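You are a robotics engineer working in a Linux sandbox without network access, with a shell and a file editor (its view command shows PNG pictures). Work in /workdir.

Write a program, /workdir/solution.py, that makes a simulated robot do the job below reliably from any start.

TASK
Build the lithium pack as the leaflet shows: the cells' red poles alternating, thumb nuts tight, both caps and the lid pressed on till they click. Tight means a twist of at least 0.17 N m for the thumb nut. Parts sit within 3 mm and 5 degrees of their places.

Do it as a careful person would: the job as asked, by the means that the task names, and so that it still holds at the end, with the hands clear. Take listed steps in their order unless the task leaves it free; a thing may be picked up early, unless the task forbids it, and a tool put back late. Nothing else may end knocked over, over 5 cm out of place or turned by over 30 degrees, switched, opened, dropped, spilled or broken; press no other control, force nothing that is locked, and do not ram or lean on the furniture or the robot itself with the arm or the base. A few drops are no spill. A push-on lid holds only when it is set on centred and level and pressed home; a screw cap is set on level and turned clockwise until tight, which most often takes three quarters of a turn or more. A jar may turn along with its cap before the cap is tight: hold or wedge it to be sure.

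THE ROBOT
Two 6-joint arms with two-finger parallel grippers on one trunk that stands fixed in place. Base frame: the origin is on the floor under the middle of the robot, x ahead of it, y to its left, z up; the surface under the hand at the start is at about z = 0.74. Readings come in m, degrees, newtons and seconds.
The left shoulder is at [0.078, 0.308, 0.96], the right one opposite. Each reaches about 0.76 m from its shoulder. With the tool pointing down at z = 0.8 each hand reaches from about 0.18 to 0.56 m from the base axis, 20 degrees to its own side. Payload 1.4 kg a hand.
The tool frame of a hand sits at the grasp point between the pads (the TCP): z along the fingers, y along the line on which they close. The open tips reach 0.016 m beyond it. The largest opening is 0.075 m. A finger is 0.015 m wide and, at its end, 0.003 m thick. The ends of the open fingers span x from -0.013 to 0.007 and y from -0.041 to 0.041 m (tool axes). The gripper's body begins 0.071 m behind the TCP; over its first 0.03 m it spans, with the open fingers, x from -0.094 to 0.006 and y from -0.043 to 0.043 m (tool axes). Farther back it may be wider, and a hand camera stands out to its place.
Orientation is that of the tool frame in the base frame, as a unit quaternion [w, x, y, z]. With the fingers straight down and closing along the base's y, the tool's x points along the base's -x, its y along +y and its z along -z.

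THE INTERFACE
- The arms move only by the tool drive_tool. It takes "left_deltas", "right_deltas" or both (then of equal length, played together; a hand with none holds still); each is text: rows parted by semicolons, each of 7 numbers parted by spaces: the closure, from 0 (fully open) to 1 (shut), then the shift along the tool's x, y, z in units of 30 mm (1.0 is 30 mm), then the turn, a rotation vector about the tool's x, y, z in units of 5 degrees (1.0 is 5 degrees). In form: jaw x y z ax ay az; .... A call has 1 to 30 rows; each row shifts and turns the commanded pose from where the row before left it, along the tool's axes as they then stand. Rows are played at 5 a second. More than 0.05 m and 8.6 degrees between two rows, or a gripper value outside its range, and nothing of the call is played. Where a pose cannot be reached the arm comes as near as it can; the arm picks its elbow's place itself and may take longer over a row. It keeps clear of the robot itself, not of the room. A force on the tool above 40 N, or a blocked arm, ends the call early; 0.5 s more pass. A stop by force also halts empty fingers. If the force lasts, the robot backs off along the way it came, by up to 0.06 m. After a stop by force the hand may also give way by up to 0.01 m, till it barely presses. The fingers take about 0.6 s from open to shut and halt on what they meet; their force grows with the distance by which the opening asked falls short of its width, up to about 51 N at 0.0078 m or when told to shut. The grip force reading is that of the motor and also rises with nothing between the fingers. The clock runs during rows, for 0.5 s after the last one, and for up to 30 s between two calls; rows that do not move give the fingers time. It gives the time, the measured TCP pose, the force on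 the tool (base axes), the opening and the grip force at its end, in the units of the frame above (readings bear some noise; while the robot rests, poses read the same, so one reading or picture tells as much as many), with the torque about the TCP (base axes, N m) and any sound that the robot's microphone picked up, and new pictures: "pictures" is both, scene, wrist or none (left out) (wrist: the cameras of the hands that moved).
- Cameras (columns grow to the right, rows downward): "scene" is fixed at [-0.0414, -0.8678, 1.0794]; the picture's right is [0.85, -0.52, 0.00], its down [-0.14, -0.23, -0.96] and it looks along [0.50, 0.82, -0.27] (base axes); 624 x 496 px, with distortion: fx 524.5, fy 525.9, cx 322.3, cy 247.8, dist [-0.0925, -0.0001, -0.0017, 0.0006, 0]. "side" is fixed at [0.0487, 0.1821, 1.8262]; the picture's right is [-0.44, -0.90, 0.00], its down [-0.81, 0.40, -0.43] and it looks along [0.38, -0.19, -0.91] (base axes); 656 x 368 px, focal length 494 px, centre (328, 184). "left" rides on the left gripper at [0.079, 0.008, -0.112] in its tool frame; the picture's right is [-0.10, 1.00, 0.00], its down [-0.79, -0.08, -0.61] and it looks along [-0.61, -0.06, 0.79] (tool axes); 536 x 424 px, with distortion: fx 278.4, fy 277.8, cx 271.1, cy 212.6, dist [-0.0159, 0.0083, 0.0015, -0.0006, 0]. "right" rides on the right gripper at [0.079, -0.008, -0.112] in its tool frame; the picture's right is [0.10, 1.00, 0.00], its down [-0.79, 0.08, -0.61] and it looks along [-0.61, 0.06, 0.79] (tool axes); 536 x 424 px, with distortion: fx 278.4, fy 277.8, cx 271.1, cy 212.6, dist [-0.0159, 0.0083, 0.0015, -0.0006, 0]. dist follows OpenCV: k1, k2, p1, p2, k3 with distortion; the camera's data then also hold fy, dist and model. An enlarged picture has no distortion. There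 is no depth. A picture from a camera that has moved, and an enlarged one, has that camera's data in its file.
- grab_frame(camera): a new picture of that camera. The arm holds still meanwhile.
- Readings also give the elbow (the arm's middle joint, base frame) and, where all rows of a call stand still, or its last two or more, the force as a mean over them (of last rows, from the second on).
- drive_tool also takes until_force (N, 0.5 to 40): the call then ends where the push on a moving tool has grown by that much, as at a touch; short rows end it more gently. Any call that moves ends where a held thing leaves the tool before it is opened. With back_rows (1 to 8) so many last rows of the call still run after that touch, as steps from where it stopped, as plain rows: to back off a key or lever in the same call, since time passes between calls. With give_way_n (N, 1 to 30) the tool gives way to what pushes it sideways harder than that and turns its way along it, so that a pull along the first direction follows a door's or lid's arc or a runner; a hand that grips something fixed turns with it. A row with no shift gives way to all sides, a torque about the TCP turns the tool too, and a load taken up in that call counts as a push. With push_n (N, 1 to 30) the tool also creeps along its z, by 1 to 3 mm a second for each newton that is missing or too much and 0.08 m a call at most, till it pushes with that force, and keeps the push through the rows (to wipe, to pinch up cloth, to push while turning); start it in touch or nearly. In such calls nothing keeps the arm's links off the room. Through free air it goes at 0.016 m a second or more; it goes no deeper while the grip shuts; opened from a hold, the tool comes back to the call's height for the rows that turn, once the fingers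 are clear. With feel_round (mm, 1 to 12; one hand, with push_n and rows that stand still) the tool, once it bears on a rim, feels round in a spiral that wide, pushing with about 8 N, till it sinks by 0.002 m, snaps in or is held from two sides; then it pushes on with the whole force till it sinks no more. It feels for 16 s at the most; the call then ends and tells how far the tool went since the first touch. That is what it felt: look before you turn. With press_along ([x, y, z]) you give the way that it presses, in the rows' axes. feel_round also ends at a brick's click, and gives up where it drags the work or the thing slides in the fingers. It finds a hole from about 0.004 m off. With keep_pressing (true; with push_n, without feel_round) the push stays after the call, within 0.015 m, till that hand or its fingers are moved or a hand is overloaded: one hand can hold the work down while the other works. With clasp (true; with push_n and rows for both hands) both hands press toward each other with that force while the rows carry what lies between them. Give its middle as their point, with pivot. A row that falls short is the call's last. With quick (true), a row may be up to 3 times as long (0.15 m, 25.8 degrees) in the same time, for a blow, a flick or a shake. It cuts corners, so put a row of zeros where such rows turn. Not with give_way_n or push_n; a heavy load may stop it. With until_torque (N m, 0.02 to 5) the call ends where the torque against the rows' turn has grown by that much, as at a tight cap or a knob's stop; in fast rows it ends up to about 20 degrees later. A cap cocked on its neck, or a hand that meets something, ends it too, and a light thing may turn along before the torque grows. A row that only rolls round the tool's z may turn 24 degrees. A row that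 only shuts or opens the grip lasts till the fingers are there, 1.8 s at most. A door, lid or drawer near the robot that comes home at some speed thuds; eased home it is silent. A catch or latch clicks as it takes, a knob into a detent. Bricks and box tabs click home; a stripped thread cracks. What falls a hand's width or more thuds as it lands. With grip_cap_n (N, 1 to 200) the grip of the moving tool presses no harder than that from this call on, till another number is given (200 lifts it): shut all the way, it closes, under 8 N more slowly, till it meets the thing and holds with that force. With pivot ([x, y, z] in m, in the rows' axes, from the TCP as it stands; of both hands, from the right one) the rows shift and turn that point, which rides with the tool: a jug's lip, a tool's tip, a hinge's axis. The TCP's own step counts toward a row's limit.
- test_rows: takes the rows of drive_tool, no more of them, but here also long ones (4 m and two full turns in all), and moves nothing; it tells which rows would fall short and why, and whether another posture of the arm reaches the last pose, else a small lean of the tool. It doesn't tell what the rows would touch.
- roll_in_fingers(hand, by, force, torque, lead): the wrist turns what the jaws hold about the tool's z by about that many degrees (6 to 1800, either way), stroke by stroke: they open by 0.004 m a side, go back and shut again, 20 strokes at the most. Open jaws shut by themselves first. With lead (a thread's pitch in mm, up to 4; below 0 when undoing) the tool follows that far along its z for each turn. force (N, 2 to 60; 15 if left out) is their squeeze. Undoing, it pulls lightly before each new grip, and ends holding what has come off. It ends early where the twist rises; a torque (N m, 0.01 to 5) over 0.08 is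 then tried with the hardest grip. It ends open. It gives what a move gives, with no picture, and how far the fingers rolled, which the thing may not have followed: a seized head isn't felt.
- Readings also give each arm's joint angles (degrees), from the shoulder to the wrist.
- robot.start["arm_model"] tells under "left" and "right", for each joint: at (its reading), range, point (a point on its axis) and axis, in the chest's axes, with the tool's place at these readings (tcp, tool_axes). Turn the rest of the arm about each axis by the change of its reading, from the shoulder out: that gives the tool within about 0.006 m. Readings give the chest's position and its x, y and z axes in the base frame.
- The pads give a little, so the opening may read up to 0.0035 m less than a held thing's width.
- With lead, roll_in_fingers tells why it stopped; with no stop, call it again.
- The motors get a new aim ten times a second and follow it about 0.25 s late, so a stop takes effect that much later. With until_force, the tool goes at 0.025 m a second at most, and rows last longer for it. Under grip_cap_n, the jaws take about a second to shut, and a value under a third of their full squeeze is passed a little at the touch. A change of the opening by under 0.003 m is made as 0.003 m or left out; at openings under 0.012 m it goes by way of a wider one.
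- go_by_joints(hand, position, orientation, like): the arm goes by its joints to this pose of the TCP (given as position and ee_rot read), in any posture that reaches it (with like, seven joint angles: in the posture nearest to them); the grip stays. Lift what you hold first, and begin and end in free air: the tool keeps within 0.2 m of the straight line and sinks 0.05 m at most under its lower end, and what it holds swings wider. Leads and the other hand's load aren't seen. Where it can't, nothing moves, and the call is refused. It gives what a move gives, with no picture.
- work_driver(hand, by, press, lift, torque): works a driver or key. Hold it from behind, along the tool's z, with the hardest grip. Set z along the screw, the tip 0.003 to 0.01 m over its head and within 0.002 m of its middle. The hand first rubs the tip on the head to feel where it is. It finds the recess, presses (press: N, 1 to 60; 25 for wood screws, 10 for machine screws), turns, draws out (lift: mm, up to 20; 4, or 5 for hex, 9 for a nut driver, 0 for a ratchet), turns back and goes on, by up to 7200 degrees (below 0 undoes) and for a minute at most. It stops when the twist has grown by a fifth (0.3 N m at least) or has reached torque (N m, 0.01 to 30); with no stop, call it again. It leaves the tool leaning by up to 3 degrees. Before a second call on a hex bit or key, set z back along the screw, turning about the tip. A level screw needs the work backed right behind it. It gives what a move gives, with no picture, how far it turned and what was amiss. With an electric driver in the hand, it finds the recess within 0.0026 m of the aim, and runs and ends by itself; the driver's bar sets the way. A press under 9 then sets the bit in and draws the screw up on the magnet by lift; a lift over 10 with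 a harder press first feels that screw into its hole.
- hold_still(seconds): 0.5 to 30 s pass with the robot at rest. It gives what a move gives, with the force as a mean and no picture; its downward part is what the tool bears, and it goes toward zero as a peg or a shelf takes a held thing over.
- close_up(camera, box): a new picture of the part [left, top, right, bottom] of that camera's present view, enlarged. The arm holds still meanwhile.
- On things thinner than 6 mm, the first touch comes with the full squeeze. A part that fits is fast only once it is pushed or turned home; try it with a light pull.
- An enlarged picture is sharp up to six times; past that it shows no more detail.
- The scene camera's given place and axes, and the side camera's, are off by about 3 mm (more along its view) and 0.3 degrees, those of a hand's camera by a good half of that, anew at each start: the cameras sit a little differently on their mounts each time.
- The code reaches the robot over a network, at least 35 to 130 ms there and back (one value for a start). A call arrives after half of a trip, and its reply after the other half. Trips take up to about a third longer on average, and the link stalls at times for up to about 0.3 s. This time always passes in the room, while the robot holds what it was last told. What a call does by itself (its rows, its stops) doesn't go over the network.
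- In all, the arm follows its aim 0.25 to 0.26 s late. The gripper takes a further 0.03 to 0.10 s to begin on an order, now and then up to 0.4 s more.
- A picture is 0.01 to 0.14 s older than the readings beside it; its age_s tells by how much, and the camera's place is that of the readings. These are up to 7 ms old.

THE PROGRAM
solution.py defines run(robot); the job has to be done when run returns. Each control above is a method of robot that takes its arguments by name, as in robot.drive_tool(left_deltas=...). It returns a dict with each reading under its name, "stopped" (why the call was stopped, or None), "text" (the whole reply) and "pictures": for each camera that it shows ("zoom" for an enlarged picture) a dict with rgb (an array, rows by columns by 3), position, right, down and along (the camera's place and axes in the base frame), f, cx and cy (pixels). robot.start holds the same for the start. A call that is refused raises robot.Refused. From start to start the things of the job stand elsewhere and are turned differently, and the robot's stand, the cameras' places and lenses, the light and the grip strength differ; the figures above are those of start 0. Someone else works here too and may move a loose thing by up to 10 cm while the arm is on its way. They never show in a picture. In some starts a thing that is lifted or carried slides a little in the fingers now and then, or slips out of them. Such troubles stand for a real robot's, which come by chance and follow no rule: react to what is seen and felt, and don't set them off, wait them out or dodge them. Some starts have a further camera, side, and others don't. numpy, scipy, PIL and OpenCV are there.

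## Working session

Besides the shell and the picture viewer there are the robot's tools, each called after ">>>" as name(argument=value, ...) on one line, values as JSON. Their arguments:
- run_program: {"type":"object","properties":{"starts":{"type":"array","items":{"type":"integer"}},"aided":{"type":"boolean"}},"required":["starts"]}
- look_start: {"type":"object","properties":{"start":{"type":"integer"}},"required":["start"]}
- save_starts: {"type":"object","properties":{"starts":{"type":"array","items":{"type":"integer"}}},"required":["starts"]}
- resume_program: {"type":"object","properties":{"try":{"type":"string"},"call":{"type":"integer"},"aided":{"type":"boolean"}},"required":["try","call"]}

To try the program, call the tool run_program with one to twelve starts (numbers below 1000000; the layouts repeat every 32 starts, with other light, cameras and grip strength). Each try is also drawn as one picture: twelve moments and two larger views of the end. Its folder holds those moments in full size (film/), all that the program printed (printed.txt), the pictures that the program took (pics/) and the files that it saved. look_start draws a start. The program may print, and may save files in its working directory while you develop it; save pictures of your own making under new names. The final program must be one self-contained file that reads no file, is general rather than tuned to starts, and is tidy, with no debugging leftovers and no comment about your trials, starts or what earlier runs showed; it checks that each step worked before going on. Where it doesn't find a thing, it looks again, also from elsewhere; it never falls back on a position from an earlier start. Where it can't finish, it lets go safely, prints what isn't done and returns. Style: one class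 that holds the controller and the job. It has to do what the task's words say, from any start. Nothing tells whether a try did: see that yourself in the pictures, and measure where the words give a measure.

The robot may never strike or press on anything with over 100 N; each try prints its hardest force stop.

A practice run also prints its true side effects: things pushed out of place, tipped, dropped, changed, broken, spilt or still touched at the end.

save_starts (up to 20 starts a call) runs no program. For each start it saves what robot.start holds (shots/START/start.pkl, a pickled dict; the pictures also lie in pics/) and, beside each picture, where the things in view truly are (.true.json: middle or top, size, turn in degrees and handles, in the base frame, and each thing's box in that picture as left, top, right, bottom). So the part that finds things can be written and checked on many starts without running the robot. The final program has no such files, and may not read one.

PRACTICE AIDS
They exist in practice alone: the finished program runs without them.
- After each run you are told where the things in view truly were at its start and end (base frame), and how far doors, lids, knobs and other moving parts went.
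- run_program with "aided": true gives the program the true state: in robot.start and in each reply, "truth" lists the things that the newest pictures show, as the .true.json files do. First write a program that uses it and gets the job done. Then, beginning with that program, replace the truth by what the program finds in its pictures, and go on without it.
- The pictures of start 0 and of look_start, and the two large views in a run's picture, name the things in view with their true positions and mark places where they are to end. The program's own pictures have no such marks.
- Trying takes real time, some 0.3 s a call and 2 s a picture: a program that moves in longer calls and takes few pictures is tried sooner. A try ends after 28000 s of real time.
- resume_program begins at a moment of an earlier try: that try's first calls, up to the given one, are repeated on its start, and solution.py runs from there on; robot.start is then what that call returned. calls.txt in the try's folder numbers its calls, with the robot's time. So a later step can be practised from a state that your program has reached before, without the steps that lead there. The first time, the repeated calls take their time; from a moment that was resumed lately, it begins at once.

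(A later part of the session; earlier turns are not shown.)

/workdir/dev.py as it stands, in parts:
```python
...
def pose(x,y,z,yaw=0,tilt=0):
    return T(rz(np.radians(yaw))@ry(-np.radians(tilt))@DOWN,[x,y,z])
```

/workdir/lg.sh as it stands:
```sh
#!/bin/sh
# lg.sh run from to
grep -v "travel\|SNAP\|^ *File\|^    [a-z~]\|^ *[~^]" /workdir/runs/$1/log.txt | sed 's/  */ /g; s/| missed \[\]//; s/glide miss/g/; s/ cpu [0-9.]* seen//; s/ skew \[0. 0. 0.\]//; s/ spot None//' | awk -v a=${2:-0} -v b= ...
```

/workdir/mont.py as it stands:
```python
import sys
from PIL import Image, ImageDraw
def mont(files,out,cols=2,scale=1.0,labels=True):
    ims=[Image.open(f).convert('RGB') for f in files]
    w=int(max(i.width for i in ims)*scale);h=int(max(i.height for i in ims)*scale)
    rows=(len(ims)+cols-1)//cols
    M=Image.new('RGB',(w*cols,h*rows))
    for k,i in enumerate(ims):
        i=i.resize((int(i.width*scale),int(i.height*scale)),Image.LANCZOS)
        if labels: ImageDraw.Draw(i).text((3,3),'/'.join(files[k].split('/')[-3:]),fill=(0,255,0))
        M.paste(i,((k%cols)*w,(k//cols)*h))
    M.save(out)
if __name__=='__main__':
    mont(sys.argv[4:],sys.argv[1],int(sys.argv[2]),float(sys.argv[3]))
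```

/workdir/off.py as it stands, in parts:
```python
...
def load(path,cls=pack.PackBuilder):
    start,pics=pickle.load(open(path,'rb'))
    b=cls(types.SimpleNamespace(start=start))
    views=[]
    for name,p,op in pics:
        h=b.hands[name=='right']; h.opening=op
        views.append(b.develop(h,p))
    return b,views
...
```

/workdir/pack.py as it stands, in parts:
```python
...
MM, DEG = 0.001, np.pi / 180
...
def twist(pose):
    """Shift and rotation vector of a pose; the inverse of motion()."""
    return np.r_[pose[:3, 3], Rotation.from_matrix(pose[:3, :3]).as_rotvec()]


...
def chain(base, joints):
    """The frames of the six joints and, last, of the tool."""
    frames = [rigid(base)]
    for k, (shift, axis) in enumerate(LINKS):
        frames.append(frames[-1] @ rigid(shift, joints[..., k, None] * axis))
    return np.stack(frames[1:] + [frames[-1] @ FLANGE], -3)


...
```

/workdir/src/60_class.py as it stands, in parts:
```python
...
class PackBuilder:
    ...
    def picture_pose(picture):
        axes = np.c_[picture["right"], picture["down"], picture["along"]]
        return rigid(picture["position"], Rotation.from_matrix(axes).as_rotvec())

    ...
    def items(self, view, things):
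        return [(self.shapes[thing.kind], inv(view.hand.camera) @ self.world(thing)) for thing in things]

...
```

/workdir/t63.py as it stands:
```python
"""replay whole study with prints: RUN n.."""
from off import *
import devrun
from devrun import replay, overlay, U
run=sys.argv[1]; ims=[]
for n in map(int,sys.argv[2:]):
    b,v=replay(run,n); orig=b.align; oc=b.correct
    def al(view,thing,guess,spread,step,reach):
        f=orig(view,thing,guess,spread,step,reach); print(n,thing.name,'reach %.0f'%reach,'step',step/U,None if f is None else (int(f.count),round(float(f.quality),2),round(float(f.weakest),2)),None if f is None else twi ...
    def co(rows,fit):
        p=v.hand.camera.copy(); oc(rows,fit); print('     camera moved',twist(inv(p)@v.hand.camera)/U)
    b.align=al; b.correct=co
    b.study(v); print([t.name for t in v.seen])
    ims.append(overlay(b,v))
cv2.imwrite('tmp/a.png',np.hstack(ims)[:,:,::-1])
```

```bash
cd /workdir && python3 t63.py 028_start15 234 | cut -c1-160 | head -30; cp tmp/a.png tmp/b.png; python3 t63.py 028_start8 305 | cut -c1-160 | head -24; python3 mont.py tmp/c.png 2 1 tmp/b.png tmp/a.png; ./lg.sh 028_start15 226 236 200;  ./lg.sh 028_start8 300 306 200
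```

```text
234 black cap 20 reach 3 step [ 0. -0.  0.  0.  0.  0.] (56, 0.0, 0.04) [-0.3  1.  -0.6  0.1  0.1 -0. ]
234 black cap 20 reach 9 step [ 0. -0.  0.  0.  0.  0.] (55, 1.0, 1.0) [-22.9  -8.1   1.1  -0.1   0.1  -0. ]
     camera moved [ 0.1 -0.  -0.1  0.   0.1  0. ]
234 red cap 19 reach 3 step [-0. -0.  0.  0.  0.  0.] (57, 0.07, 0.09) [ 1.3 -1.9  0.9 -0.  -0.1  0.1]
234 red cap 19 reach 9 step [-0. -0.  0.  0.  0.  0.] (59, 1.0, 1.0) [-19.3  -3.4   0.4  -0.    0.1  -0. ]
     camera moved [ 0.1  0.  -0.1  0.   0.   0. ]
234 nut 17 reach 5 step [ 0. -0.  0.  0.  0.  0.] (33, 0.06, 0.07) [-0.7 -0.3 -0.7 -0.   0.1  0. ]
234 nut 17 reach 9 step [ 0. -0.  0.  0.  0.  0.] (33, 0.06, 0.07) [-0.9 -0.4 -0.   0.  -0.   0. ]
234 nut 17 reach 9 step [-27.4   1.4   1.2   0.    0.1  -0.3] (33, 0.36, 0.22) [-29.   -1.7  -3.1  -0.2   0.3   0. ]
234 nut 16 reach 4 step [-0. -0.  0.  0.  0.  0.] (33, 0.18, 0.11) [ 1.3 -0.5  0.3 -0.  -0.1 -0. ]
234 nut 16 reach 9 step [-0. -0.  0.  0.  0.  0.] (34, 0.56, 0.48) [-16.4   1.3  -0.7  -0.1   0.1   0. ]
234 nut 16 reach 9 step [-17.5   0.8  -1.4  -0.4   0.2   0.1] (33, 0.58, 0.46) [-16.9   0.7  -1.2  -0.1   0.2   0. ]
234 nut 15 reach 3 step [-0.  0.  0.  0.  0.  0.] (38, 0.05, 0.07) [-1.1  0.9  0.   0.   0.1 -0. ]
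234 nut 15 reach 9 step [-0.  0.  0.  0.  0.  0.] (37, 0.97, 0.95) [-17.1  -1.1  -0.5  -0.    0.1  -0. ]
234 nut 15 reach 9 step [-15.6  -0.6   0.4   0.   -0.7  -0.1] (38, 0.95, 0.92) [-17.1  -1.2  -0.5  -0.    0.2  -0. ]
     camera moved [ 0.   0.2 -0.2  0.   0.   0. ]
234 nut 14 reach 3 step [ 0. -0.  0.  0.  0.  0.] (18, 0.0, 0.1) [-1.3  0.6 -0.1  0.1  0.1  0. ]
234 nut 14 reach 9 step [ 0. -0.  0.  0.  0.  0.] (34, 0.65, 0.52) [ 11.3 -13.1  -1.   -0.1  -0.1   0. ]
234 nut 14 reach 9 step [ 11.5 -12.5   0.5   0.5  -0.6   0. ] (35, 0.57, 0.55) [ 12.8 -12.8  -0.9  -0.2  -0.3   0. ]
     camera moved [ 0.   0.2 -0.2 -0.   0.   0. ]
234 bar 12 reach 4 step [-0. -0.  0.  0.  0.  0.] (111, 0.0, 0.02) [-1.7 -0.   0.2 -0.   0.  -0.1]
234 bar 12 reach 9 step [-0. -0.  0.  0.  0.  0.] (105, 0.12, 0.09) [ 0.7 11.5 -0.8  0.1 -0.  -8.8]
234 bar 12 reach 9 step [-4.7 27.  -1.7  1.  -0.5  1.8] (98, 0.62, 0.59) [-1.  27.1 -2.1  0.3  0.1  0.8]
     camera moved [ 0.1  0.4 -0.4 -0.   0.1  0.1]
234 bar 10 reach 3 step [-0. -0.  0.  0.  0.  0.] (97, 0.1, 0.12) [ 0.1  0.9  0.1  0.1 -0.  -0.3]
234 bar 10 reach 9 step [-0. -0.  0.  0.  0.  0.] (89, 0.19, 0.14) [-13.5   3.7   0.8   0.1   0.4  -6.6]
234 bar 10 reach 9 step [-9.8 10.8  1.7 -0.9  0.5  9.2] (93, 0.71, 0.58) [-13.   14.4   0.6   0.1   0.3  -0.8]
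     camera moved [ 0.1  0.  -0.1  0.   0.   0. ]
234 spacer 8 reach 5 step [0. 0. 0. 0. 0. 0.] (23, 0.52, 0.4) [-2.4 -1.1 -0.9  0.1 -0.1 -0. ]
     camera moved [-0.5 -0.9 -1.5  0.2 -0.  -0.1]
305 black cap 20 reach 4 step [-0.  0.  0.  0.  0.  0.] (52, 0.1, 0.12) [ 0.5  1.2 -0.8  0.2 -0.2 -0.1]
305 black cap 20 reach 9 step [-0.  0.  0.  0.  0.  0.] (56, 0.11, 0.12) [ 8.   8.2 -1.4  0.2  0.  -0. ]
305 black cap 20 reach 9 step [13.8 13.  -1.   0.6  0.1  0.2] (48, 1.0, 1.0) [12.3 12.  -2.4  0.2 -0.2 -0. ]
     camera moved [-0.1  0.4 -0.2 -0.1 -0.  -0.1]
305 red cap 19 reach 3 step [ 0. -0.  0.  0.  0.  0.] (54, 0.19, 0.2) [ 1.   2.1 -0.9  0.2  0.1  0.1]
305 red cap 19 reach 9 step [ 0. -0.  0.  0.  0.  0.] (53, 1.0, 1.0) [-11.8  13.5  -2.1   0.2   0.2  -0. ]
     camera moved [-0.   0.3 -0.1 -0.1 -0.  -0.1]
305 nut 18 reach 2 step [ 0. -0.  0.  0.  0.  0.] None None
305 nut 17 reach 3 step [-0.  0.  0.  0.  0.  0.] (31, 0.32, 0.25) [-1.3  2.9 -3.9  0.3  0.2  0.1]
305 nut 17 reach 9 step [-0.  0.  0.  0.  0.  0.] (32, 1.0, 1.0) [-14.2  14.3  -3.6   0.3   0.2  -0. ]
     camera moved [-0.1  0.4 -0.2 -0.1 -0.  -0.1]
305 nut 14 reach 4 step [ 0. -0.  0.  0.  0.  0.] (20, 0.25, 0.23) [ 3.   1.4  0.2  0.1 -0.2  0.2]
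305 nut 14 reach 9 step [ 0. -0.  0.  0.  0.  0.] (10, 1.0, 1.0) [-7.3 10.8 -0.5  0.1  0.  -0. ]
305 nut 14 reach 9 step [-6.5 10.4 -0.7  0.5 -0.1  0.5] (11, 1.0, 1.0) [-7.3 10.8 -0.5  0.1  0.1 -0. ]
     camera moved [-0.   0.1 -0.  -0.  -0.  -0. ]
305 nut 13 reach 3 step [ 0. -0.  0.  0.  0.  0.] (36, 0.33, 0.24) [ 1.7 -4.1 -1.8 -0.3 -0.2  0.2]
305 nut 13 reach 9 step [ 0. -0.  0.  0.  0.  0.] (35, 0.97, 0.96) [ 3.3 -9.5 -0.3 -0.  -0.1  0. ]
     camera moved [ 0.  0. -0. -0. -0.  0.]
305 bar 12 reach 4 step [ 0. -0.  0.  0.  0.  0.] (98, 0.36, 0.35) [-2.5  2.3 -3.1  0.3  0.2  0. ]
305 bar 12 reach 9 step [ 0. -0.  0.  0.  0.  0.] (100, 0.48, 0.47) [-4.5 10.8 -1.1  0.1  0.  15.1]
305 bar 12 reach 9 step [-4.1 15.4 -0.6  0.1 -0.5  4.6] (104, 0.94, 0.81) [-4.3 15.2 -2.8  0.3  0.1  0.4]
     camera moved [-0.1  0.4 -0.2 -0.1 -0.  -0.1]
305 bar 11 reach 4 step [-0.  0.  0.  0.  0.  0.] (106, 0.24, 0.21) [-1.6  1.2  0.6  0.1  0.   0. ]
305 bar 11 reach 9 step [-0.  0.  0.  0.  0.  0.] (113, 0.36, 0.23) [-2.8  7.3 -0.7  0.1 -0.1 -0.1]
 226 331.6 g [ 1.6 -1.2 4.7] [ 0.5 0.1 -0.2] F [ 1. 0. -3.7] z 0.7
 226 331.6 release right 
 226 331.6 bear right 0
 228 334.0 jaws 44.0 -> 43.7 0.0
 228 334.0 withdraw right cell 4
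 229 335.4 g [0.5 0.3 1.2] [ 0.1 0. -0.1] F [ 4.1 0. -0.4] z 129.8
 230 335.4 look right nut17 nut16 spacer9 spacer8 spacer7 cell4 cell3 cell2 case0  
 230 335.4 fill cell at (-75, 0)
 230 335.4 take [right cell 4 tilt 0 g22 cost 0.6]
 231 336.4 jaws 44.0 -> 43.7 0.0
 234 344.2 look right blackcap20 redcap19 nut17 nut16 nut15 bar10 | missed ['cell 4', 'bar 12', 'nut 14'] 
 235 344.2 look right redcap19 nut17 nut16 nut15 nut14 bar12 bar10 spacer8 spacer7 lid6 cell4 case0 | missed ['black cap 20'] 
 235 344.2 line_up right cell 4 0.0015
 236 346.2 g [-1.9 -0.6 -2.7] [0.5 0.1 0.1] F [6.8 1.3 0.3] z 119.3
 300 410.9 look left cell4 cell3 cell2 rack1  
 301 412.1 jaws 0.0 -> 35.7 56.0
 301 412.1 lift left 0.039
 302 414.1 g [ 2. -1. -2.5] [ 0.1 -0. -0.3] F [ 0.9 -1. -7.7] z 36.0
 303 414.1 look left nut18 cell5 cell4 cell3 cell2 rack1  in hand [ 1.8 -0.2 3.8 0. -1.4 0.3]
 303 414.1 insert [left cell 4 tilt 20 g3 cost 1.5] cell at (25, 0)
 305 418.5 look left blackcap20 redcap19 nut17 nut14 nut13 bar12 bar11 bar10 spacer8 spacer7 lid6 cell5 cell4 cell3 cell2 rack1 case0  in hand [ 1.9 -0.2 3.7 0.1 -1.4 0.3]
 305 418.5 line_up left cell 4 0.0006 
 306 421.0 g [-1.8 2.5 -0.6] [-0.2 0.3 0.1] F [ 2.5 -2.6 -4.3] z 74.5
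```

View /workdir/tmp/c.png

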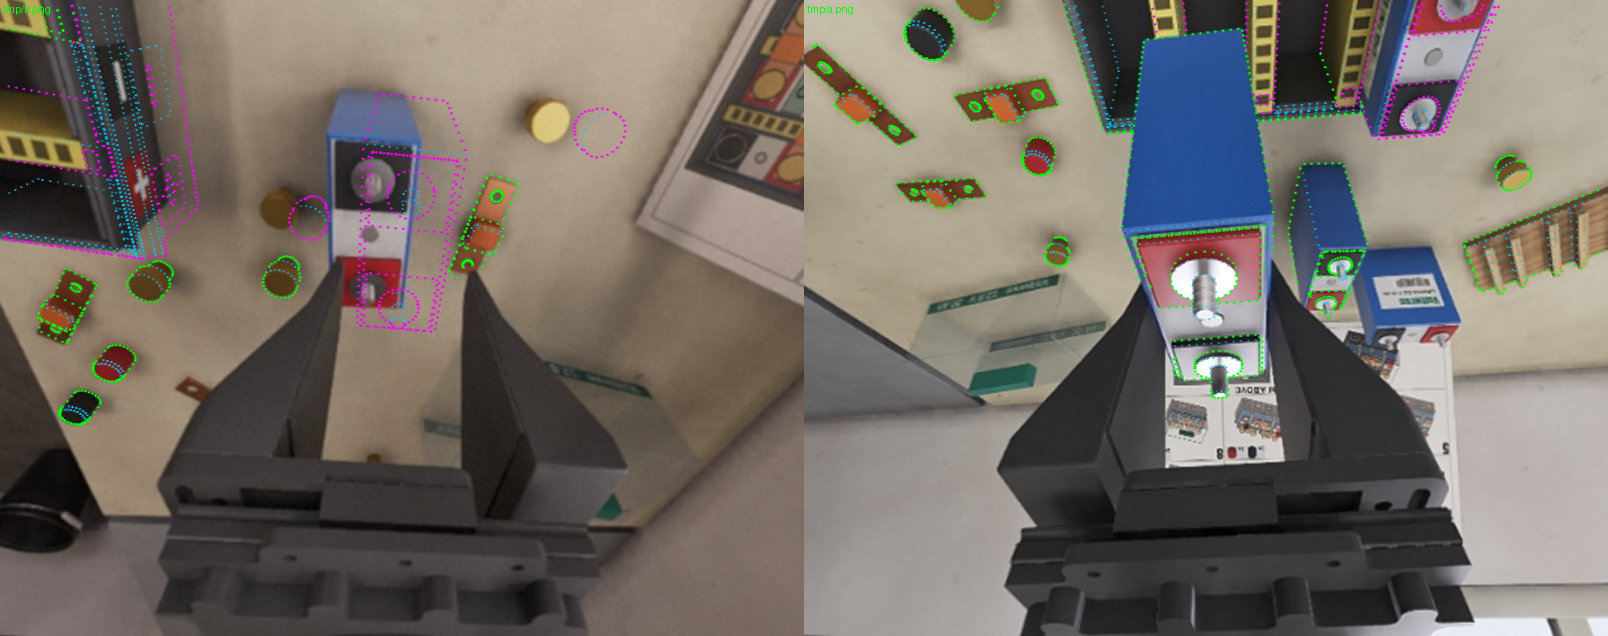

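```bash
cd /workdir && cat > t74.py <<'E'
from off import *
import devrun
for run in sys.argv[1:]:
    out=[]; ds=[]
    for f in sorted(os.listdir(f'runs/{run}/looks')):
        b,hand,p=pickle.load(open(f'runs/{run}/looks/{f}','rb'))
        if 'dist' not in p: continue
        cam=b.picture_pose(p); last=chain(hand.base,hand.joints)[6]@hand.mount
        d=twist(inv(last)@cam); e=norm(d[:3])/MM+norm(d[3:])*200; ds.append(e)
        if e>1.5: out.append(f"{f[:4]}:{e:.1f}({p.get('age_s')})")
    print(run,np.percentile(ds,[50,90,99]).round(2),' '.join(out))
E
python3 t74.py 028_start8 028_start15 035_start{16..23}
```

```text
028_start8 [1.2 1.9 2.4] 0012:1.6(0.025) 0019:1.6(0.035) 0021:1.7(0.044) 0025:1.5(0.042) 0039:1.7(0.04) 0073:1.5(0.033) 0079:2.3(0.033) 0082:1.8(0.04) 0099:1.5(0.024) 0102:1.7(0.044) 0172:1.7(0.022) 0241:1.6(0.027) 0273:2.0(0.04) 0277:1.5(0.033) 0305:1.8(0.048) 0341:1.6(0.022) 0402:2.4(0.022) 0404:1.8(0.043) 0406:2.0(0.049) 0414:2.3(0.038) 0416:1.6(0.026) 0450:1.7(0.044) 0467:1.6(0.031) 0485:1.7(0.033) 0488:1.8(0.023) 0490:1.6(0.023) 0493:1.5(0.023) 0518:1.7(0.031) 0520:1.8(0.038) 0523:1.6(0.038) 0525:1.6(0.029) 0556:2.0(0.044) 0592:1.6(0.028) 0598:1.6(0.04) 0601:1.5(0.023) 0627:1.8(0.032) 0688:1.7(0.029) 0709:2.0(0.039) 0716:1.6(0.048) 0723:2.1(0.033) 0725:2.1(0.033) 0734:1.8(0.038) 0742:2.1(0.026) 0748:1.8(0.043) 0760:1.5(0.047) 0762:1.6(0.047) 0765:1.8(0.041) 0780:2.6(0.021) 0787:1.8(0.042) 0795:1.9(0.021) 0802:2.3(0.048) 0809:1.8(0.041) 0815:1.9(0.047) 0821:2.2(0.048) 0825:1.9(0.032) 0827:1.7(0.042) 0829:2.1(0.029) 0835:1.6(0.028) 0838:1.9(0.048) 0847:1.8(0.033) 0855:1.8(0.022) 0862:2.4(0.046) 0869:2.3(0.028) 0876:1.6(0.027) 0885:1.9(0.033) 0887:1.8(0.045) 0894:1.7(0.038) 0900:1.7(0.025) 0911:1.8(0.052) 0913:1.7(0.048) 0919:1.5(0.034) 0925:1.5(0.044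) 0935:1.9(0.052) 0951:1.8(0.042) 0958:2.0(0.022) 0967:2.1(0.046) 0974:1.9(0.042) 0976:2.3(0.053) 0989:2.1(0.035) 1000:1.8(0.023) 1002:1.7(0.049) 1024:1.7(0.051) 1027:1.8(0.024) 1046:1.8(0.038) 1057:1.8(0.022) 1060:1.8(0.041) 1095:1.5(0.052)
028_start15 [1.2 2.1 2.8] 0008:1.6(0.028) 0021:2.7(0.031) 0031:1.6(0.041) 0054:1.7(0.033) 0065:1.7(0.048) 0070:1.8(0.043) 0079:2.1(0.048) 0085:1.7(0.036) 0107:1.6(0.026) 0112:1.5(0.021) 0192:2.9(0.023) 0214:1.6(0.039) 0222:1.8(0.035) 0234:1.9(0.051) 0235:5.3(0.046) 0254:2.2(0.046) 0281:1.6(0.038) 0331:1.6(0.037) 0334:1.7(0.038) 0337:1.9(0.049) 0339:2.1(0.055) 0343:2.1(0.052) 0346:2.0(0.042) 0349:1.7(0.044) 0383:1.9(0.036) 0510:1.9(0.054) 0517:1.9(0.035) 0531:1.9(0.042) 0533:2.2(0.025) 0551:1.6(0.026) 0556:1.5(0.041) 0571:1.8(0.045) 0579:2.4(0.045) 0581:1.9(0.031) 0588:1.6(0.038) 0595:1.7(0.037) 0622:1.8(0.032) 0625:2.1(0.037) 0628:1.5(0.04) 0631:1.5(0.042) 0639:2.1(0.026) 0647:2.0(0.027) 0649:2.1(0.049) 0657:2.5(0.048) 0664:2.5(0.034) 0692:1.6(0.031) 0698:1.6(0.03) 0706:2.5(0.042) 0708:1.8(0.029) 0715:2.1(0.035) 0722:2.3(0.029) 0729:2.6(0.024) 0736:2.2(0.05) 0743:2.3(0.029) 0749:1.7(0.033) 0752:1.9(0.037) 0755:2.0(0.048) 0759:1.8(0.049) 0762:2.0(0.041) 0767:1.8(0.036) 0776:2.0(0.042) 0778:1.9(0.031) 0786:2.5(0.029) 0793:1.8(0.029) 0801:2.2(0.041) 0829:1.9(0.04) 0831:1.8(0.036) 0840:1.8(0.023) 0842:2.1(0.033) 0849:2.2(0.031) 0851:1.9(0.039) 0854:2.1(0.054) 0861:1.5(0.05) 0874:1.9(0.043) 0883:2.6(0.038) 0890:2.4(0.025) 0892:1.9(0.025) 0899:1.8(0.053) 0915:1.7(0.034) 0917:1.6(0.037) 0948:1.8(0.044) 0951:1.6(0.048) 0960:2.0(0.022) 0962:1.7(0.041) 0969:1.9(0.031) 1020:2.8(0.037)
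035_start16 [1.2 1.7 2. ] 0006:1.5(0.034) 0021:2.1(0.054) 0023:1.7(0.037) 0036:1.7(0.037) 0038:1.6(0.029) 0138:1.5(0.041) 0148:1.6(0.049) 0179:1.5(0.044) 0201:1.7(0.03) 0232:1.7(0.049) 0235:1.8(0.048) 0241:1.9(0.037) 0263:1.6(0.045) 0278:1.7(0.027) 0284:1.5(0.054) 0360:1.7(0.049) 0365:1.6(0.045) 0436:2.8(0.053) 0441:1.5(0.026) 0456:2.0(0.027) 0463:1.8(0.027) 0470:1.5(0.027) 0477:1.7(0.033) 0484:2.0(0.022) 0490:1.7(0.024) 0496:1.9(0.034) 0500:1.7(0.034) 0507:1.7(0.043) 0520:1.6(0.023) 0528:1.6(0.035) 0535:1.7(0.031) 0543:1.9(0.024) 0560:1.8(0.045) 0562:1.9(0.033) 0599:2.0(0.034) 0606:1.7(0.048) 0613:1.6(0.036) 0627:1.5(0.051) 0644:1.6(0.031) 0659:1.5(0.053) 0666:1.8(0.027) 0676:1.7(0.024) 0683:1.5(0.044) 0702:1.6(0.031) 0709:1.5(0.036) 0729:1.8(0.05) 0736:1.6(0.045) 0738:2.0(0.032) 0747:1.9(0.046) 0784:2.0(0.027) 0799:1.6(0.022) 0807:1.7(0.054) 0862:1.5(0.047) 0908:1.5(0.023)
035_start17 [1.4 2.3 3.1] 0008:1.5(0.025) 0017:1.8(0.016) 0021:2.2(0.045) 0023:1.6(0.025) 0025:1.7(0.035) 0033:1.7(0.028) 0049:1.5(0.046) 0051:1.6(0.024) 0058:1.9(0.038) 0082:2.1(0.042) 0088:1.9(0.015) 0130:2.3(0.022) 0166:1.6(0.021) 0204:2.1(0.031) 0266:1.7(0.022) 0298:1.5(0.047) 0303:1.7(0.042) 0311:1.9(0.046) 0329:1.6(0.038) 0332:1.9(0.023) 0334:1.7(0.03) 0377:1.6(0.038) 0454:2.2(0.028) 0456:1.5(0.032) 0481:2.4(0.026) 0502:1.7(0.034) 0528:1.7(0.041) 0536:1.7(0.028) 0539:1.8(0.04) 0551:1.9(0.027) 0557:2.7(0.039) 0560:2.8(0.046) 0571:2.4(0.019) 0580:2.2(0.026) 0596:2.1(0.042) 0604:2.0(0.034) 0611:2.5(0.03) 0617:2.2(0.025) 0624:2.1(0.025) 0626:1.7(0.016) 0629:1.8(0.043) 0635:1.6(0.038) 0641:1.7(0.027) 0658:2.1(0.042) 0666:2.2(0.018) 0673:2.4(0.03) 0681:2.7(0.035) 0691:2.2(0.031) 0699:2.3(0.036) 0706:4.3(0.033) 0712:2.9(0.03) 0716:1.7(0.025) 0718:1.7(0.037) 0720:1.7(0.038) 0726:1.6(0.021) 0735:2.0(0.015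) 0740:2.3(0.023) 0760:2.1(0.028) 0763:2.0(0.042) 0771:2.7(0.04) 0778:1.8(0.032) 0786:2.3(0.035) 0793:2.4(0.034) 0799:2.5(0.034) 0827:1.8(0.024) 0830:1.7(0.031) 0842:2.0(0.025) 0854:1.5(0.032) 0862:2.6(0.04) 0864:2.2(0.041) 0872:1.9(0.014) 0874:2.1(0.015) 0884:2.5(0.046) 0891:1.9(0.015) 0893:2.5(0.02) 0898:2.3(0.042) 0907:2.7(0.022) 0913:3.4(0.023) 0915:1.9(0.044) 0921:2.5(0.039) 0925:1.7(0.025) 0933:1.6(0.03) 0938:2.1(0.014) 0941:2.3(0.025) 0946:2.5(0.035) 0948:3.9(0.023) 0961:2.0(0.015) 0965:1.7(0.018) 0969:1.5(0.027) 0972:1.7(0.026) 0974:1.5(0.018) 0993:1.6(0.019) 0995:1.6(0.014) 1002:1.6(0.028) 1008:2.1(0.034) 1011:1.8(0.041) 1019:1.5(0.032) 1021:1.9(0.04) 1035:1.7(0.042) 1047:1.8(0.042) 1049:1.8(0.043)
035_start18 [0.7 1.3 2.2] 0008:1.5(0.039) 0012:1.6(0.027) 0021:2.3(0.031) 0025:2.0(0.018) 0031:1.5(0.03) 0037:1.8(0.046) 0045:1.8(0.029) 0057:1.6(0.034) 0060:2.0(0.043) 0064:1.6(0.034) 0073:1.8(0.04) 0088:1.8(0.041) 0101:1.5(0.022) 0117:2.0(0.015) 0123:1.6(0.021) 0126:1.9(0.044) 0128:1.8(0.046) 0130:1.6(0.025) 0161:1.6(0.016) 0313:2.2(0.018) 0326:1.6(0.036) 0328:1.9(0.021) 0333:2.2(0.044) 0413:2.2(0.034) 0419:2.4(0.021) 0426:2.2(0.029) 0428:2.1(0.042) 0430:2.0(0.031) 0433:2.2(0.026) 0863:1.8(0.021) 0956:1.5(0.031) 0963:2.1(0.014) 0965:1.7(0.029) 0967:1.8(0.018) 0970:1.6(0.026) 1085:2.0(0.017) 1226:2.1(0.026) 1598:2.0(0.041) 1737:1.6(0.018) 1743:1.8(0.039)
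035_start19 [1.2 2.  2.6] 0012:1.7(0.047) 0021:2.3(0.025) 0137:1.9(0.035) 0167:2.2(0.042) 0169:1.9(0.053) 0172:1.9(0.025) 0175:2.0(0.042) 0228:1.9(0.031) 0230:1.7(0.042) 0233:2.0(0.028) 0236:1.8(0.025) 0393:1.5(0.04) 0401:1.7(0.03) 0419:1.7(0.023) 0421:1.5(0.041) 0428:1.6(0.031) 0435:1.8(0.032) 0443:1.9(0.03) 0452:1.7(0.035) 0494:1.6(0.035) 0507:1.7(0.055) 0510:2.0(0.03) 0512:1.8(0.032) 0517:1.7(0.055) 0520:2.0(0.038) 0528:1.5(0.04) 0545:2.6(0.05) 0547:2.2(0.038) 0554:1.8(0.052) 0580:1.5(0.031) 0589:2.2(0.043) 0592:1.7(0.029) 0642:2.0(0.031) 0649:1.9(0.027) 0656:1.7(0.033) 0662:1.7(0.042) 0683:1.8(0.046) 0687:1.5(0.033) 0691:1.5(0.055) 0697:2.3(0.043) 0706:2.3(0.054) 0713:2.7(0.055) 0721:2.2(0.046) 0728:2.7(0.027) 0730:2.2(0.036) 0737:2.2(0.03) 0743:2.2(0.045) 0745:1.8(0.046) 0751:2.5(0.026) 0766:1.7(0.035) 0772:2.0(0.043) 0776:1.7(0.046) 0781:2.2(0.053) 0862:1.8(0.036) 0865:1.8(0.048) 0868:1.8(0.026) 0875:2.0(0.048) 0878:2.0(0.04) 0880:2.1(0.038) 0883:2.2(0.03) 0888:1.5(0.04) 0900:1.7(0.032) 0908:2.2(0.042) 0910:2.3(0.054) 0917:2.2(0.055) 0924:2.3(0.056) 0931:2.0(0.053) 0939:2.6(0.029) 0942:2.1(0.029) 0948:2.0(0.048) 0954:2.2(0.024) 0957:1.9(0.026) 0959:1.8(0.024) 0962:1.8(0.04) 0964:1.9(0.027) 0967:3.2(0.033) 0985:2.0(0.035) 0993:1.5(0.028) 1047:1.8(0.038) 1053:1.5(0.035) 1057:1.7(0.038) 1060:1.7(0.024) 1068:1.7(0.031) 1071:1.8(0.03)
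035_start20 [1.3 2.3 3. ] 0008:1.6(0.043) 0012:1.6(0.047) 0021:2.0(0.035) 0036:1.6(0.032) 0043:2.4(0.02) 0049:2.3(0.022) 0052:2.4(0.037) 0109:1.5(0.048) 0233:3.2(0.026) 0248:2.3(0.051) 0275:1.7(0.027) 0281:1.6(0.042) 0284:2.1(0.042) 0289:1.8(0.036) 0292:1.6(0.043) 0302:1.5(0.037) 0344:1.9(0.049) 0371:2.7(0.047) 0374:2.5(0.022) 0419:1.6(0.048) 0443:2.1(0.036) 0447:2.1(0.039) 0450:2.8(0.043) 0453:2.6(0.038) 0471:1.7(0.049) 0473:2.4(0.024) 0483:2.0(0.044) 0489:1.7(0.044) 0495:1.8(0.022) 0498:1.7(0.029) 0505:1.7(0.042) 0513:2.6(0.031) 0520:2.1(0.024) 0527:2.2(0.043) 0534:2.1(0.025) 0541:2.4(0.027) 0548:2.3(0.03) 0554:2.2(0.042) 0558:1.6(0.032) 0562:1.7(0.018) 0565:1.7(0.026) 0568:2.2(0.044) 0571:1.5(0.038) 0579:2.8(0.022) 0588:1.9(0.045) 0595:2.5(0.026) 0602:3.4(0.019) 0609:2.0(0.041) 0615:2.5(0.038) 0621:2.2(0.044) 0630:2.0(0.031) 0639:1.5(0.042) 0647:2.4(0.037) 0655:2.5(0.032) 0662:2.6(0.046) 0669:2.9(0.021) 0686:1.5(0.046) 0688:2.3(0.018) 0690:1.7(0.046) 0693:2.3(0.031) 0697:2.2(0.05) 0705:2.2(0.024) 0707:2.3(0.029) 0714:2.3(0.032) 0721:3.0(0.03) 0728:1.9(0.025) 0758:2.1(0.044) 0766:2.7(0.031) 0773:2.4(0.045) 0780:2.4(0.034) 0787:2.2(0.049) 0801:1.9(0.018) 0813:1.7(0.025) 0819:1.6(0.044) 0823:1.8(0.033) 0826:1.8(0.034) 0828:2.4(0.025) 0831:2.2(0.049) 0833:1.9(0.039) 0839:1.5(0.036) 0845:1.7(0.024) 0849:1.8(0.051) 0851:1.7(0.019) 0860:2.1(0.036) 0864:2.1(0.049) 0871:2.3(0.027) 0879:1.9(0.049) 0886:2.4(0.042) 0910:1.8(0.037) 0931:2.1(0.044) 0933:2.1(0.035) 0936:1.5(0.046) 0947:1.9(0.029) 0960:1.7(0.044) 0962:2.0(0.031)
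035_start21 [1.4 2.4 2.6] 0008:1.9(0.033) 0012:2.1(0.021) 0021:1.9(0.038) 0076:1.5(0.044) 0208:1.5(0.039) 0214:1.8(0.027) 0219:2.0(0.034) 0221:2.0(0.018) 0224:2.3(0.038) 0227:1.9(0.022) 0233:1.7(0.024) 0301:2.1(0.043) 0307:2.4(0.034) 0311:1.7(0.034) 0366:1.6(0.046) 0369:1.7(0.04) 0371:2.5(0.033) 0374:1.8(0.034) 0376:1.6(0.041) 0416:1.7(0.032) 0418:1.5(0.029) 0420:1.8(0.046) 0423:1.5(0.023) 0426:1.6(0.027) 0428:2.3(0.028) 0436:2.1(0.024) 0443:2.0(0.041) 0451:2.5(0.041) 0458:2.5(0.018) 0475:1.6(0.033) 0480:1.7(0.04) 0482:1.8(0.05) 0484:1.6(0.037) 0487:1.6(0.018) 0489:1.6(0.042) 0491:1.8(0.049) 0507:2.2(0.03) 0515:2.5(0.047) 0523:2.4(0.027) 0530:2.4(0.047) 0537:2.3(0.037) 0544:2.9(0.045) 0550:2.5(0.046) 0560:1.6(0.018) 0567:1.5(0.032) 0569:1.8(0.04) 0572:1.6(0.034) 0574:2.0(0.028) 0580:1.7(0.042) 0588:2.0(0.021) 0595:2.4(0.031) 0603:3.1(0.042) 0612:2.5(0.038) 0620:2.1(0.042) 0622:2.4(0.049) 0629:2.2(0.024) 0635:2.4(0.048) 0649:1.5(0.041) 0657:1.6(0.029) 0660:1.9(0.026) 0662:1.8(0.05) 0664:2.1(0.04) 0667:2.3(0.021) 0669:1.6(0.031) 0674:2.2(0.025) 0680:1.5(0.04) 0689:2.4(0.04) 0696:2.2(0.046) 0703:2.4(0.04) 0711:2.3(0.03) 0736:1.7(0.049) 0742:1.9(0.02) 0745:2.7(0.038) 0747:2.3(0.035) 0749:1.6(0.038) 0752:2.5(0.032) 0759:1.6(0.05) 0771:2.2(0.041) 0779:2.2(0.024) 0787:2.6(0.021) 0796:2.6(0.021) 0798:2.6(0.042) 0800:2.0(0.028) 0808:2.2(0.035) 0815:2.4(0.037) 0821:2.5(0.041) 0824:1.6(0.022) 0831:1.7(0.033) 0836:2.0(0.024) 0842:1.6(0.045) 0852:2.0(0.03) 0854:1.6(0.021) 0870:2.1(0.032) 0878:2.6(0.046) 0886:2.1(0.049) 0893:2.5(0.019) 0895:1.9(0.049) 0903:2.3(0.043) 0910:2.0(0.024) 0916:2.5(0.031) 0920:1.5(0.05) 0924:1.6(0.027) 0948:1.6(0.025) 0951:1.6(0.049) 0953:1.6(0.043) 0959:1.6(0.044) 0971:1.8(0.024) 0974:1.7(0.037) 0989:1.5(0.043) 0992:1.7(0.021) 1000:1.6(0.025) 1003:1.9(0.026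) 1007:1.8(0.044) 1013:1.5(0.048) 1015:1.7(0.028) 1017:1.8(0.048) 1025:1.7(0.037)
035_start22 [1.9 2.9 3.6] 0006:1.9(0.033) 0008:2.8(0.017) 0012:2.0(0.026) 0021:2.6(0.033) 0032:3.3(0.042) 0034:2.9(0.02) 0036:3.2(0.016) 0039:3.8(0.025) 0042:1.9(0.041) 0048:2.5(0.048) 0089:1.7(0.019) 0211:2.6(0.036) 0213:2.1(0.033) 0216:2.0(0.036) 0219:2.0(0.046) 0239:2.8(0.023) 0241:2.5(0.038) 0243:2.7(0.04) 0246:2.7(0.017) 0273:1.8(0.038) 0275:1.8(0.047) 0279:2.4(0.03) 0281:2.3(0.02) 0283:2.0(0.042) 0286:1.8(0.034) 0288:2.4(0.02) 0304:2.3(0.018) 0306:1.8(0.041) 0308:2.1(0.021) 0325:1.6(0.037) 0329:2.2(0.026) 0331:2.4(0.03) 0333:2.4(0.023) 0336:2.5(0.027) 0339:3.2(0.034) 0342:3.4(0.035) 0349:3.2(0.025) 0355:1.6(0.018) 0379:1.9(0.031) 0381:2.4(0.039) 0383:2.1(0.033) 0386:2.0(0.022) 0388:3.4(0.017) 0394:2.2(0.039) 0396:2.1(0.025) 0402:2.2(0.03) 0404:2.1(0.026) 0410:2.6(0.028) 0412:2.7(0.018) 0414:2.7(0.022) 0418:2.0(0.032) 0420:2.6(0.029) 0424:2.6(0.048) 0430:2.4(0.047) 0432:2.3(0.021) 0438:2.5(0.049) 0444:2.5(0.034) 0463:2.2(0.038) 0470:1.9(0.028) 0477:3.3(0.017) 0484:2.5(0.037) 0508:2.8(0.017) 0510:2.7(0.048) 0512:3.1(0.034) 0515:3.0(0.04) 0517:2.5(0.023) 0523:2.7(0.024) 0526:2.2(0.029) 0528:2.2(0.037) 0533:2.4(0.03) 0535:2.2(0.043) 0540:2.6(0.036) 0546:2.7(0.037) 0548:2.3(0.046) 0554:2.1(0.023) 0562:2.7(0.022) 0564:1.8(0.042) 0571:3.4(0.042) 0592:2.3(0.042) 0613:1.6(0.043) 0619:2.7(0.04) 0625:2.3(0.025) 0633:1.7(0.041) 0636:2.9(0.032) 0641:2.1(0.031) 0644:3.0(0.041) 0650:2.2(0.029) 0652:2.5(0.02) 0656:2.5(0.022) 0658:2.5(0.029) 0661:2.4(0.017) 0664:1.9(0.039) 0669:2.2(0.02) 0675:2.5(0.024) 0677:2.0(0.043) 0683:2.3(0.04) 0689:2.8(0.043) 0691:2.4(0.041) 0697:2.4(0.019) 0699:2.2(0.04) 0705:2.5(0.046) 0707:2.3(0.027) 0713:2.2(0.034) 0719:2.3(0.028) 0722:2.7(0.037) 0725:2.6(0.035) 0733:1.8(0.042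) 0757:1.5(0.043) 0764:2.6(0.028) 0784:1.5(0.029) 0786:1.5(0.028) 0792:2.0(0.041) 0794:2.5(0.032) 0799:2.7(0.024) 0802:2.8(0.018) 0804:2.6(0.038) 0813:2.8(0.021) 0820:3.4(0.018) 0827:2.9(0.028) 0834:2.9(0.034) 0841:3.7(0.047) 0849:2.7(0.032) 0855:2.8(0.047) 0859:1.7(0.023) 0863:2.1(0.033) 0869:3.0(0.024) 0875:3.6(0.05) 0880:2.9(0.035) 0883:2.4(0.039) 0885:2.7(0.026) 0888:2.3(0.035) 0890:2.8(0.025) 0896:3.1(0.023) 0898:2.8(0.026) 0901:2.1(0.031) 0911:2.0(0.032) 0922:1.8(0.038) 0930:2.0(0.035) 0938:1.5(0.04) 0945:1.6(0.035) 0968:1.7(0.049) 0971:1.7(0.018) 0973:1.6(0.027) 0977:2.2(0.026) 0985:2.9(0.045) 0992:3.0(0.024) 1000:3.0(0.019) 1008:3.3(0.018) 1017:3.0(0.039) 1025:2.9(0.025) 1027:3.4(0.027) 1030:2.9(0.046) 1036:3.4(0.039) 1042:2.9(0.028) 1046:5.9(0.036) 1049:3.4(0.047) 1052:3.0(0.039) 1054:2.8(0.042) 1060:2.5(0.046) 1066:2.3(0.019) 1072:2.2(0.038) 1078:2.4(0.044) 1080:2.6(0.039) 1086:2.3(0.016) 1092:2.9(0.018) 1094:3.0(0.021) 1098:2.5(0.02) 1100:3.2(0.043) 1106:2.4(0.024) 1111:2.8(0.045) 1113:2.5(0.03) 1119:2.3(0.043) 1125:2.3(0.036) 1130:2.6(0.025) 1132:2.9(0.021) 1134:2.3(0.024) 1140:2.3(0.032) 1146:2.5(0.016) 1148:2.5(0.036) 1150:2.8(0.046) 1152:2.7(0.019) 1158:2.9(0.04) 1164:2.7(0.045) 1170:2.8(0.021) 1176:3.1(0.04) 1179:2.1(0.021) 1185:2.7(0.035) 1188:2.5(0.025) 1192:1.6(0.04) 1233:3.0(0.029) 1241:1.9(0.041) 1247:1.9(0.038) 1261:2.1(0.025) 1268:1.8(0.043) 1274:1.8(0.025) 1278:4.7(0.024) 1302:3.0(0.045) 1310:2.4(0.017) 1314:2.0(0.042) 1317:2.4(0.033) 1320:2.1(0.041) 1340:1.6(0.034) 1346:1.7(0.042) 1349:2.4(0.045) 1357:1.6(0.032) 1361:1.6(0.044) 1364:2.4(0.039) 1373:1.6(0.028) 1377:1.5(0.041) 1380:2.0(0.04) 1385:1.6(0.037) 1389:2.4(0.029) 1395:2.5(0.039) 1403:3.0(0.044) 1406:1.8(0.029) 1409:3.2(0.047) 1414:2.3(0.023) 1418:2.3(0.032) 1421:1.7(0.036) 1424:1.9(0.045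)
035_start23 [1.  1.7 2.4] 0008:1.6(0.074) 0021:1.7(0.066) 0027:1.8(0.091) 0059:2.5(0.079) 0066:1.5(0.079) 0198:2.2(0.081) 0268:1.8(0.086) 0289:1.5(0.074) 0336:1.5(0.095) 0342:1.7(0.093) 0344:2.2(0.097) 0350:1.8(0.095) 0356:1.8(0.093) 0378:1.6(0.066) 0384:1.6(0.078) 0475:2.4(0.083) 0498:1.7(0.085) 0505:1.9(0.089) 0514:1.6(0.097) 0521:2.0(0.091) 0541:1.9(0.089) 0549:1.6(0.097) 0562:1.9(0.099) 0569:2.1(0.096) 0576:1.7(0.089) 0583:2.1(0.067) 0590:2.1(0.087) 0597:1.7(0.067) 0603:1.7(0.093) 0619:2.4(0.078) 0621:1.6(0.089) 0625:3.2(0.08) 0633:1.7(0.084) 0641:1.8(0.075) 0649:1.7(0.084) 0656:1.6(0.09) 0677:1.8(0.073) 0683:1.5(0.082) 0703:1.5(0.075) 0717:1.7(0.084) 0732:1.7(0.078) 0738:1.8(0.087) 0814:1.7(0.078) 0821:1.9(0.08) 0838:2.0(0.09) 0842:2.0(0.072) 0847:1.7(0.088) 0912:1.5(0.084) 0921:2.1(0.095) 0927:1.7(0.084) 0933:1.5(0.077) 0947:1.7(0.076) 0950:1.7(0.079)
```

```bash
cd /workdir && diff src_v3/70_motion.py src_v4/70_motion.py | head -70; sed -n 231,236p runs/028_start15/calls.txt | cut -c1-200;  sed -n 303,306p runs/028_start8/calls.txt | cut -c1-200; ls -la runs/028_start15/solution.py src_v3/70_motion.py src_v2/70_motion.py
```

```text
87a88,92
>     def room(self, hand, tools, balls, skip=(), extra=()):
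>         """Like clearance, with the wrist's motors as well."""
>         wrists = chain(hand.base, joints_for(hand.base, tools))[:, 3]
>         return np.minimum(self.clearance(tools, balls, skip, extra), self.clearance(wrists, WRIST, (self.body, *skip), extra))
> 
94c99
<         room = self.clearance(tools, balls)
---
>         room = self.room(hand, tools, balls)
104c109
<             away, gaps = norm(poses[:, None, :3, 3] - tools[:, :3, 3], axis=2), self.clearance(poses, balls)
---
>             away, gaps = norm(poses[:, None, :3, 3] - tools[:, :3, 3], axis=2), self.room(hand, poses, balls)
231 336.4 s drive_tool
232 343.1 s drive_tool
233 344.2 s drive_tool
234 344.3 s grab_frame
235 344.9 s grab_frame
236 346.2 s drive_tool
303 414.2 s grab_frame
304 418.5 s drive_tool
305 418.6 s grab_frame
306 421.0 s drive_tool
-rw-r--r-- 1 agent agent  125 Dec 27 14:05 runs/028_start15/solution.py
-rw-r--r-- 1 agent agent 9596 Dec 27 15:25 src_v2/70_motion.py
-rw-r--r-- 1 agent agent 9596 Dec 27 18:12 src_v3/70_motion.py
```

```bash
cd /workdir && cat > t75.py <<'E'
"""looks after which several things had moved at once (from saved states)"""
from off import *
import devrun
from multiprocessing import Pool
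def one(run):
    out=[]; last=None
    for f in sorted(os.listdir(f'runs/{run}/looks'))[13:]:
        b,hand,p=pickle.load(open(f'runs/{run}/looks/{f}','rb'))
        now={t.name:t.pose[:3,3].copy() for t in b.things if t.known and t.parent is None}
        if last:
            d=[norm(p-last[1][k])/MM for k,p in now.items() if k in last[1]]
            if sum(np.array(d)>4)>=2: out.append(f'{last[0][:4]}:{sum(np.array(d)>4)}x{max(d):.0f}')
        last=(f,now)
    return run+' '+' '.join(out)
if __name__=='__main__':
    with Pool(2) as pool:
        for r in pool.imap(one,sys.argv[1:]): print(r,flush=True)
E
python3 t75.py 028_start{8..15} 035_start{16..23}
```

```text
028_start8 0130:2x8 0143:2x9
028_start9 
028_start10 
028_start11 
028_start12 
028_start13 
028_start14 
028_start15 0234:6x29 0235:5x29
035_start16 
035_start17 
035_start18 
035_start19 
035_start20 
035_start21 
035_start22 0288:7x19 0294:7x18
035_start23 
```

```bash
cd /workdir && ./lg.sh 035_start22 281 296 170; sed -n 286,290p runs/035_start22/calls.txt; python3 mont.py tmp/c.png 2 1 runs/035_start22/ov/0288.jpg runs/035_start22/ov/0294.jpg runs/028_start8/ov/0130.jpg runs/028_start8/ov/0143.jpg
```

```text
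 281 409.5 look left bar10 cell4 case0  
 282 410.7 g [ 0.4 0.8 -0.4] [-0.1 -0. 0.2] F [ 0.8 -0.7 -0.1] z 89.6
 283 410.7 look left bar10 cell4 case0  
 284 412.1 jaws 0.0 -> 35.7 55.8
 284 412.1 lift left 0.039
 285 414.0 g [ 0.3 -0.1 -2. ] [ 0.1 -0.3 0.2] F [-1.9 -0.1 -6.7] z 36.8
 286 414.0 look left bar10 cell5 cell4 rack1 case0  in hand [-0.3 -0.1 -0.1 0. 0.3 -0.1]
 286 414.0 insert [left cell 4 tilt 10 g32 cost 2.4] cell at (75, 0)
 288 420.1 look left redcap19 nut16 nut15 nut14 nut13 bar12 bar11 spacer9 spacer8 cell5 cell4 cell2 | missed ['cell 3'] in hand [-0.2 -0.1 -0.1 0. 0.3 -0.1]
 288 420.1 line_up left cell 4 0.0006 
 289 423.2 g [-0.1 -1. -2.9] [ 0.2 0.2 -0.2] F [ 1.1 -0.7 -3.7] z 72.3
 290 424.0 g [-0.3 -0.7 -2.6] [ 0.1 0.3 -0.2] F [ 0.6 -1.2 -4.8] z 72.6
 291 424.9 g [ 0.6 0.6 -1.4] [-0.2 0. 0.1] F [ 5.1 -5.4 -5.1] z 73.9
 292 425.8 g [0.5 0.7 0.5] [-0.2 -0.1 0.1] F [ 4.5 -2.2 -4.9] z 75.7
 293 426.7 g [-0. 1. 0.] [-0.3 0.1 0.1] F [-0.1 -0.1 -5.3] z 75.3
 294 426.7 look left blackcap20 redcap19 nut16 nut15 nut14 nut13 bar12 bar11 spacer9 spacer8 cell5 cell4 cell3 cell2  in hand [-0.1 -0.1 -0.2 0. 0.3 -0. ]
 295 429.7 g [-0.2 0.4 3.4] [-0. -0. 0.1] F [-3.3 3.8 -6. ] z 57.6
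 295 429.7 LANDED cell [-0.3 -0.3 52.4] tilt 0.1 in
 296 431.6 g [0.6 0.8 5.4] [ 0.1 -0.3 0. ] F [ 0.9 -1.3 -4. ] z 7.7
 296 431.6 fasten left cell at (75, 0)
 296 431.6 bear left -3
286 414.2 s grab_frame
287 420.1 s drive_tool
288 420.2 s grab_frame
289 423.2 s drive_tool
290 424.0 s drive_tool
```

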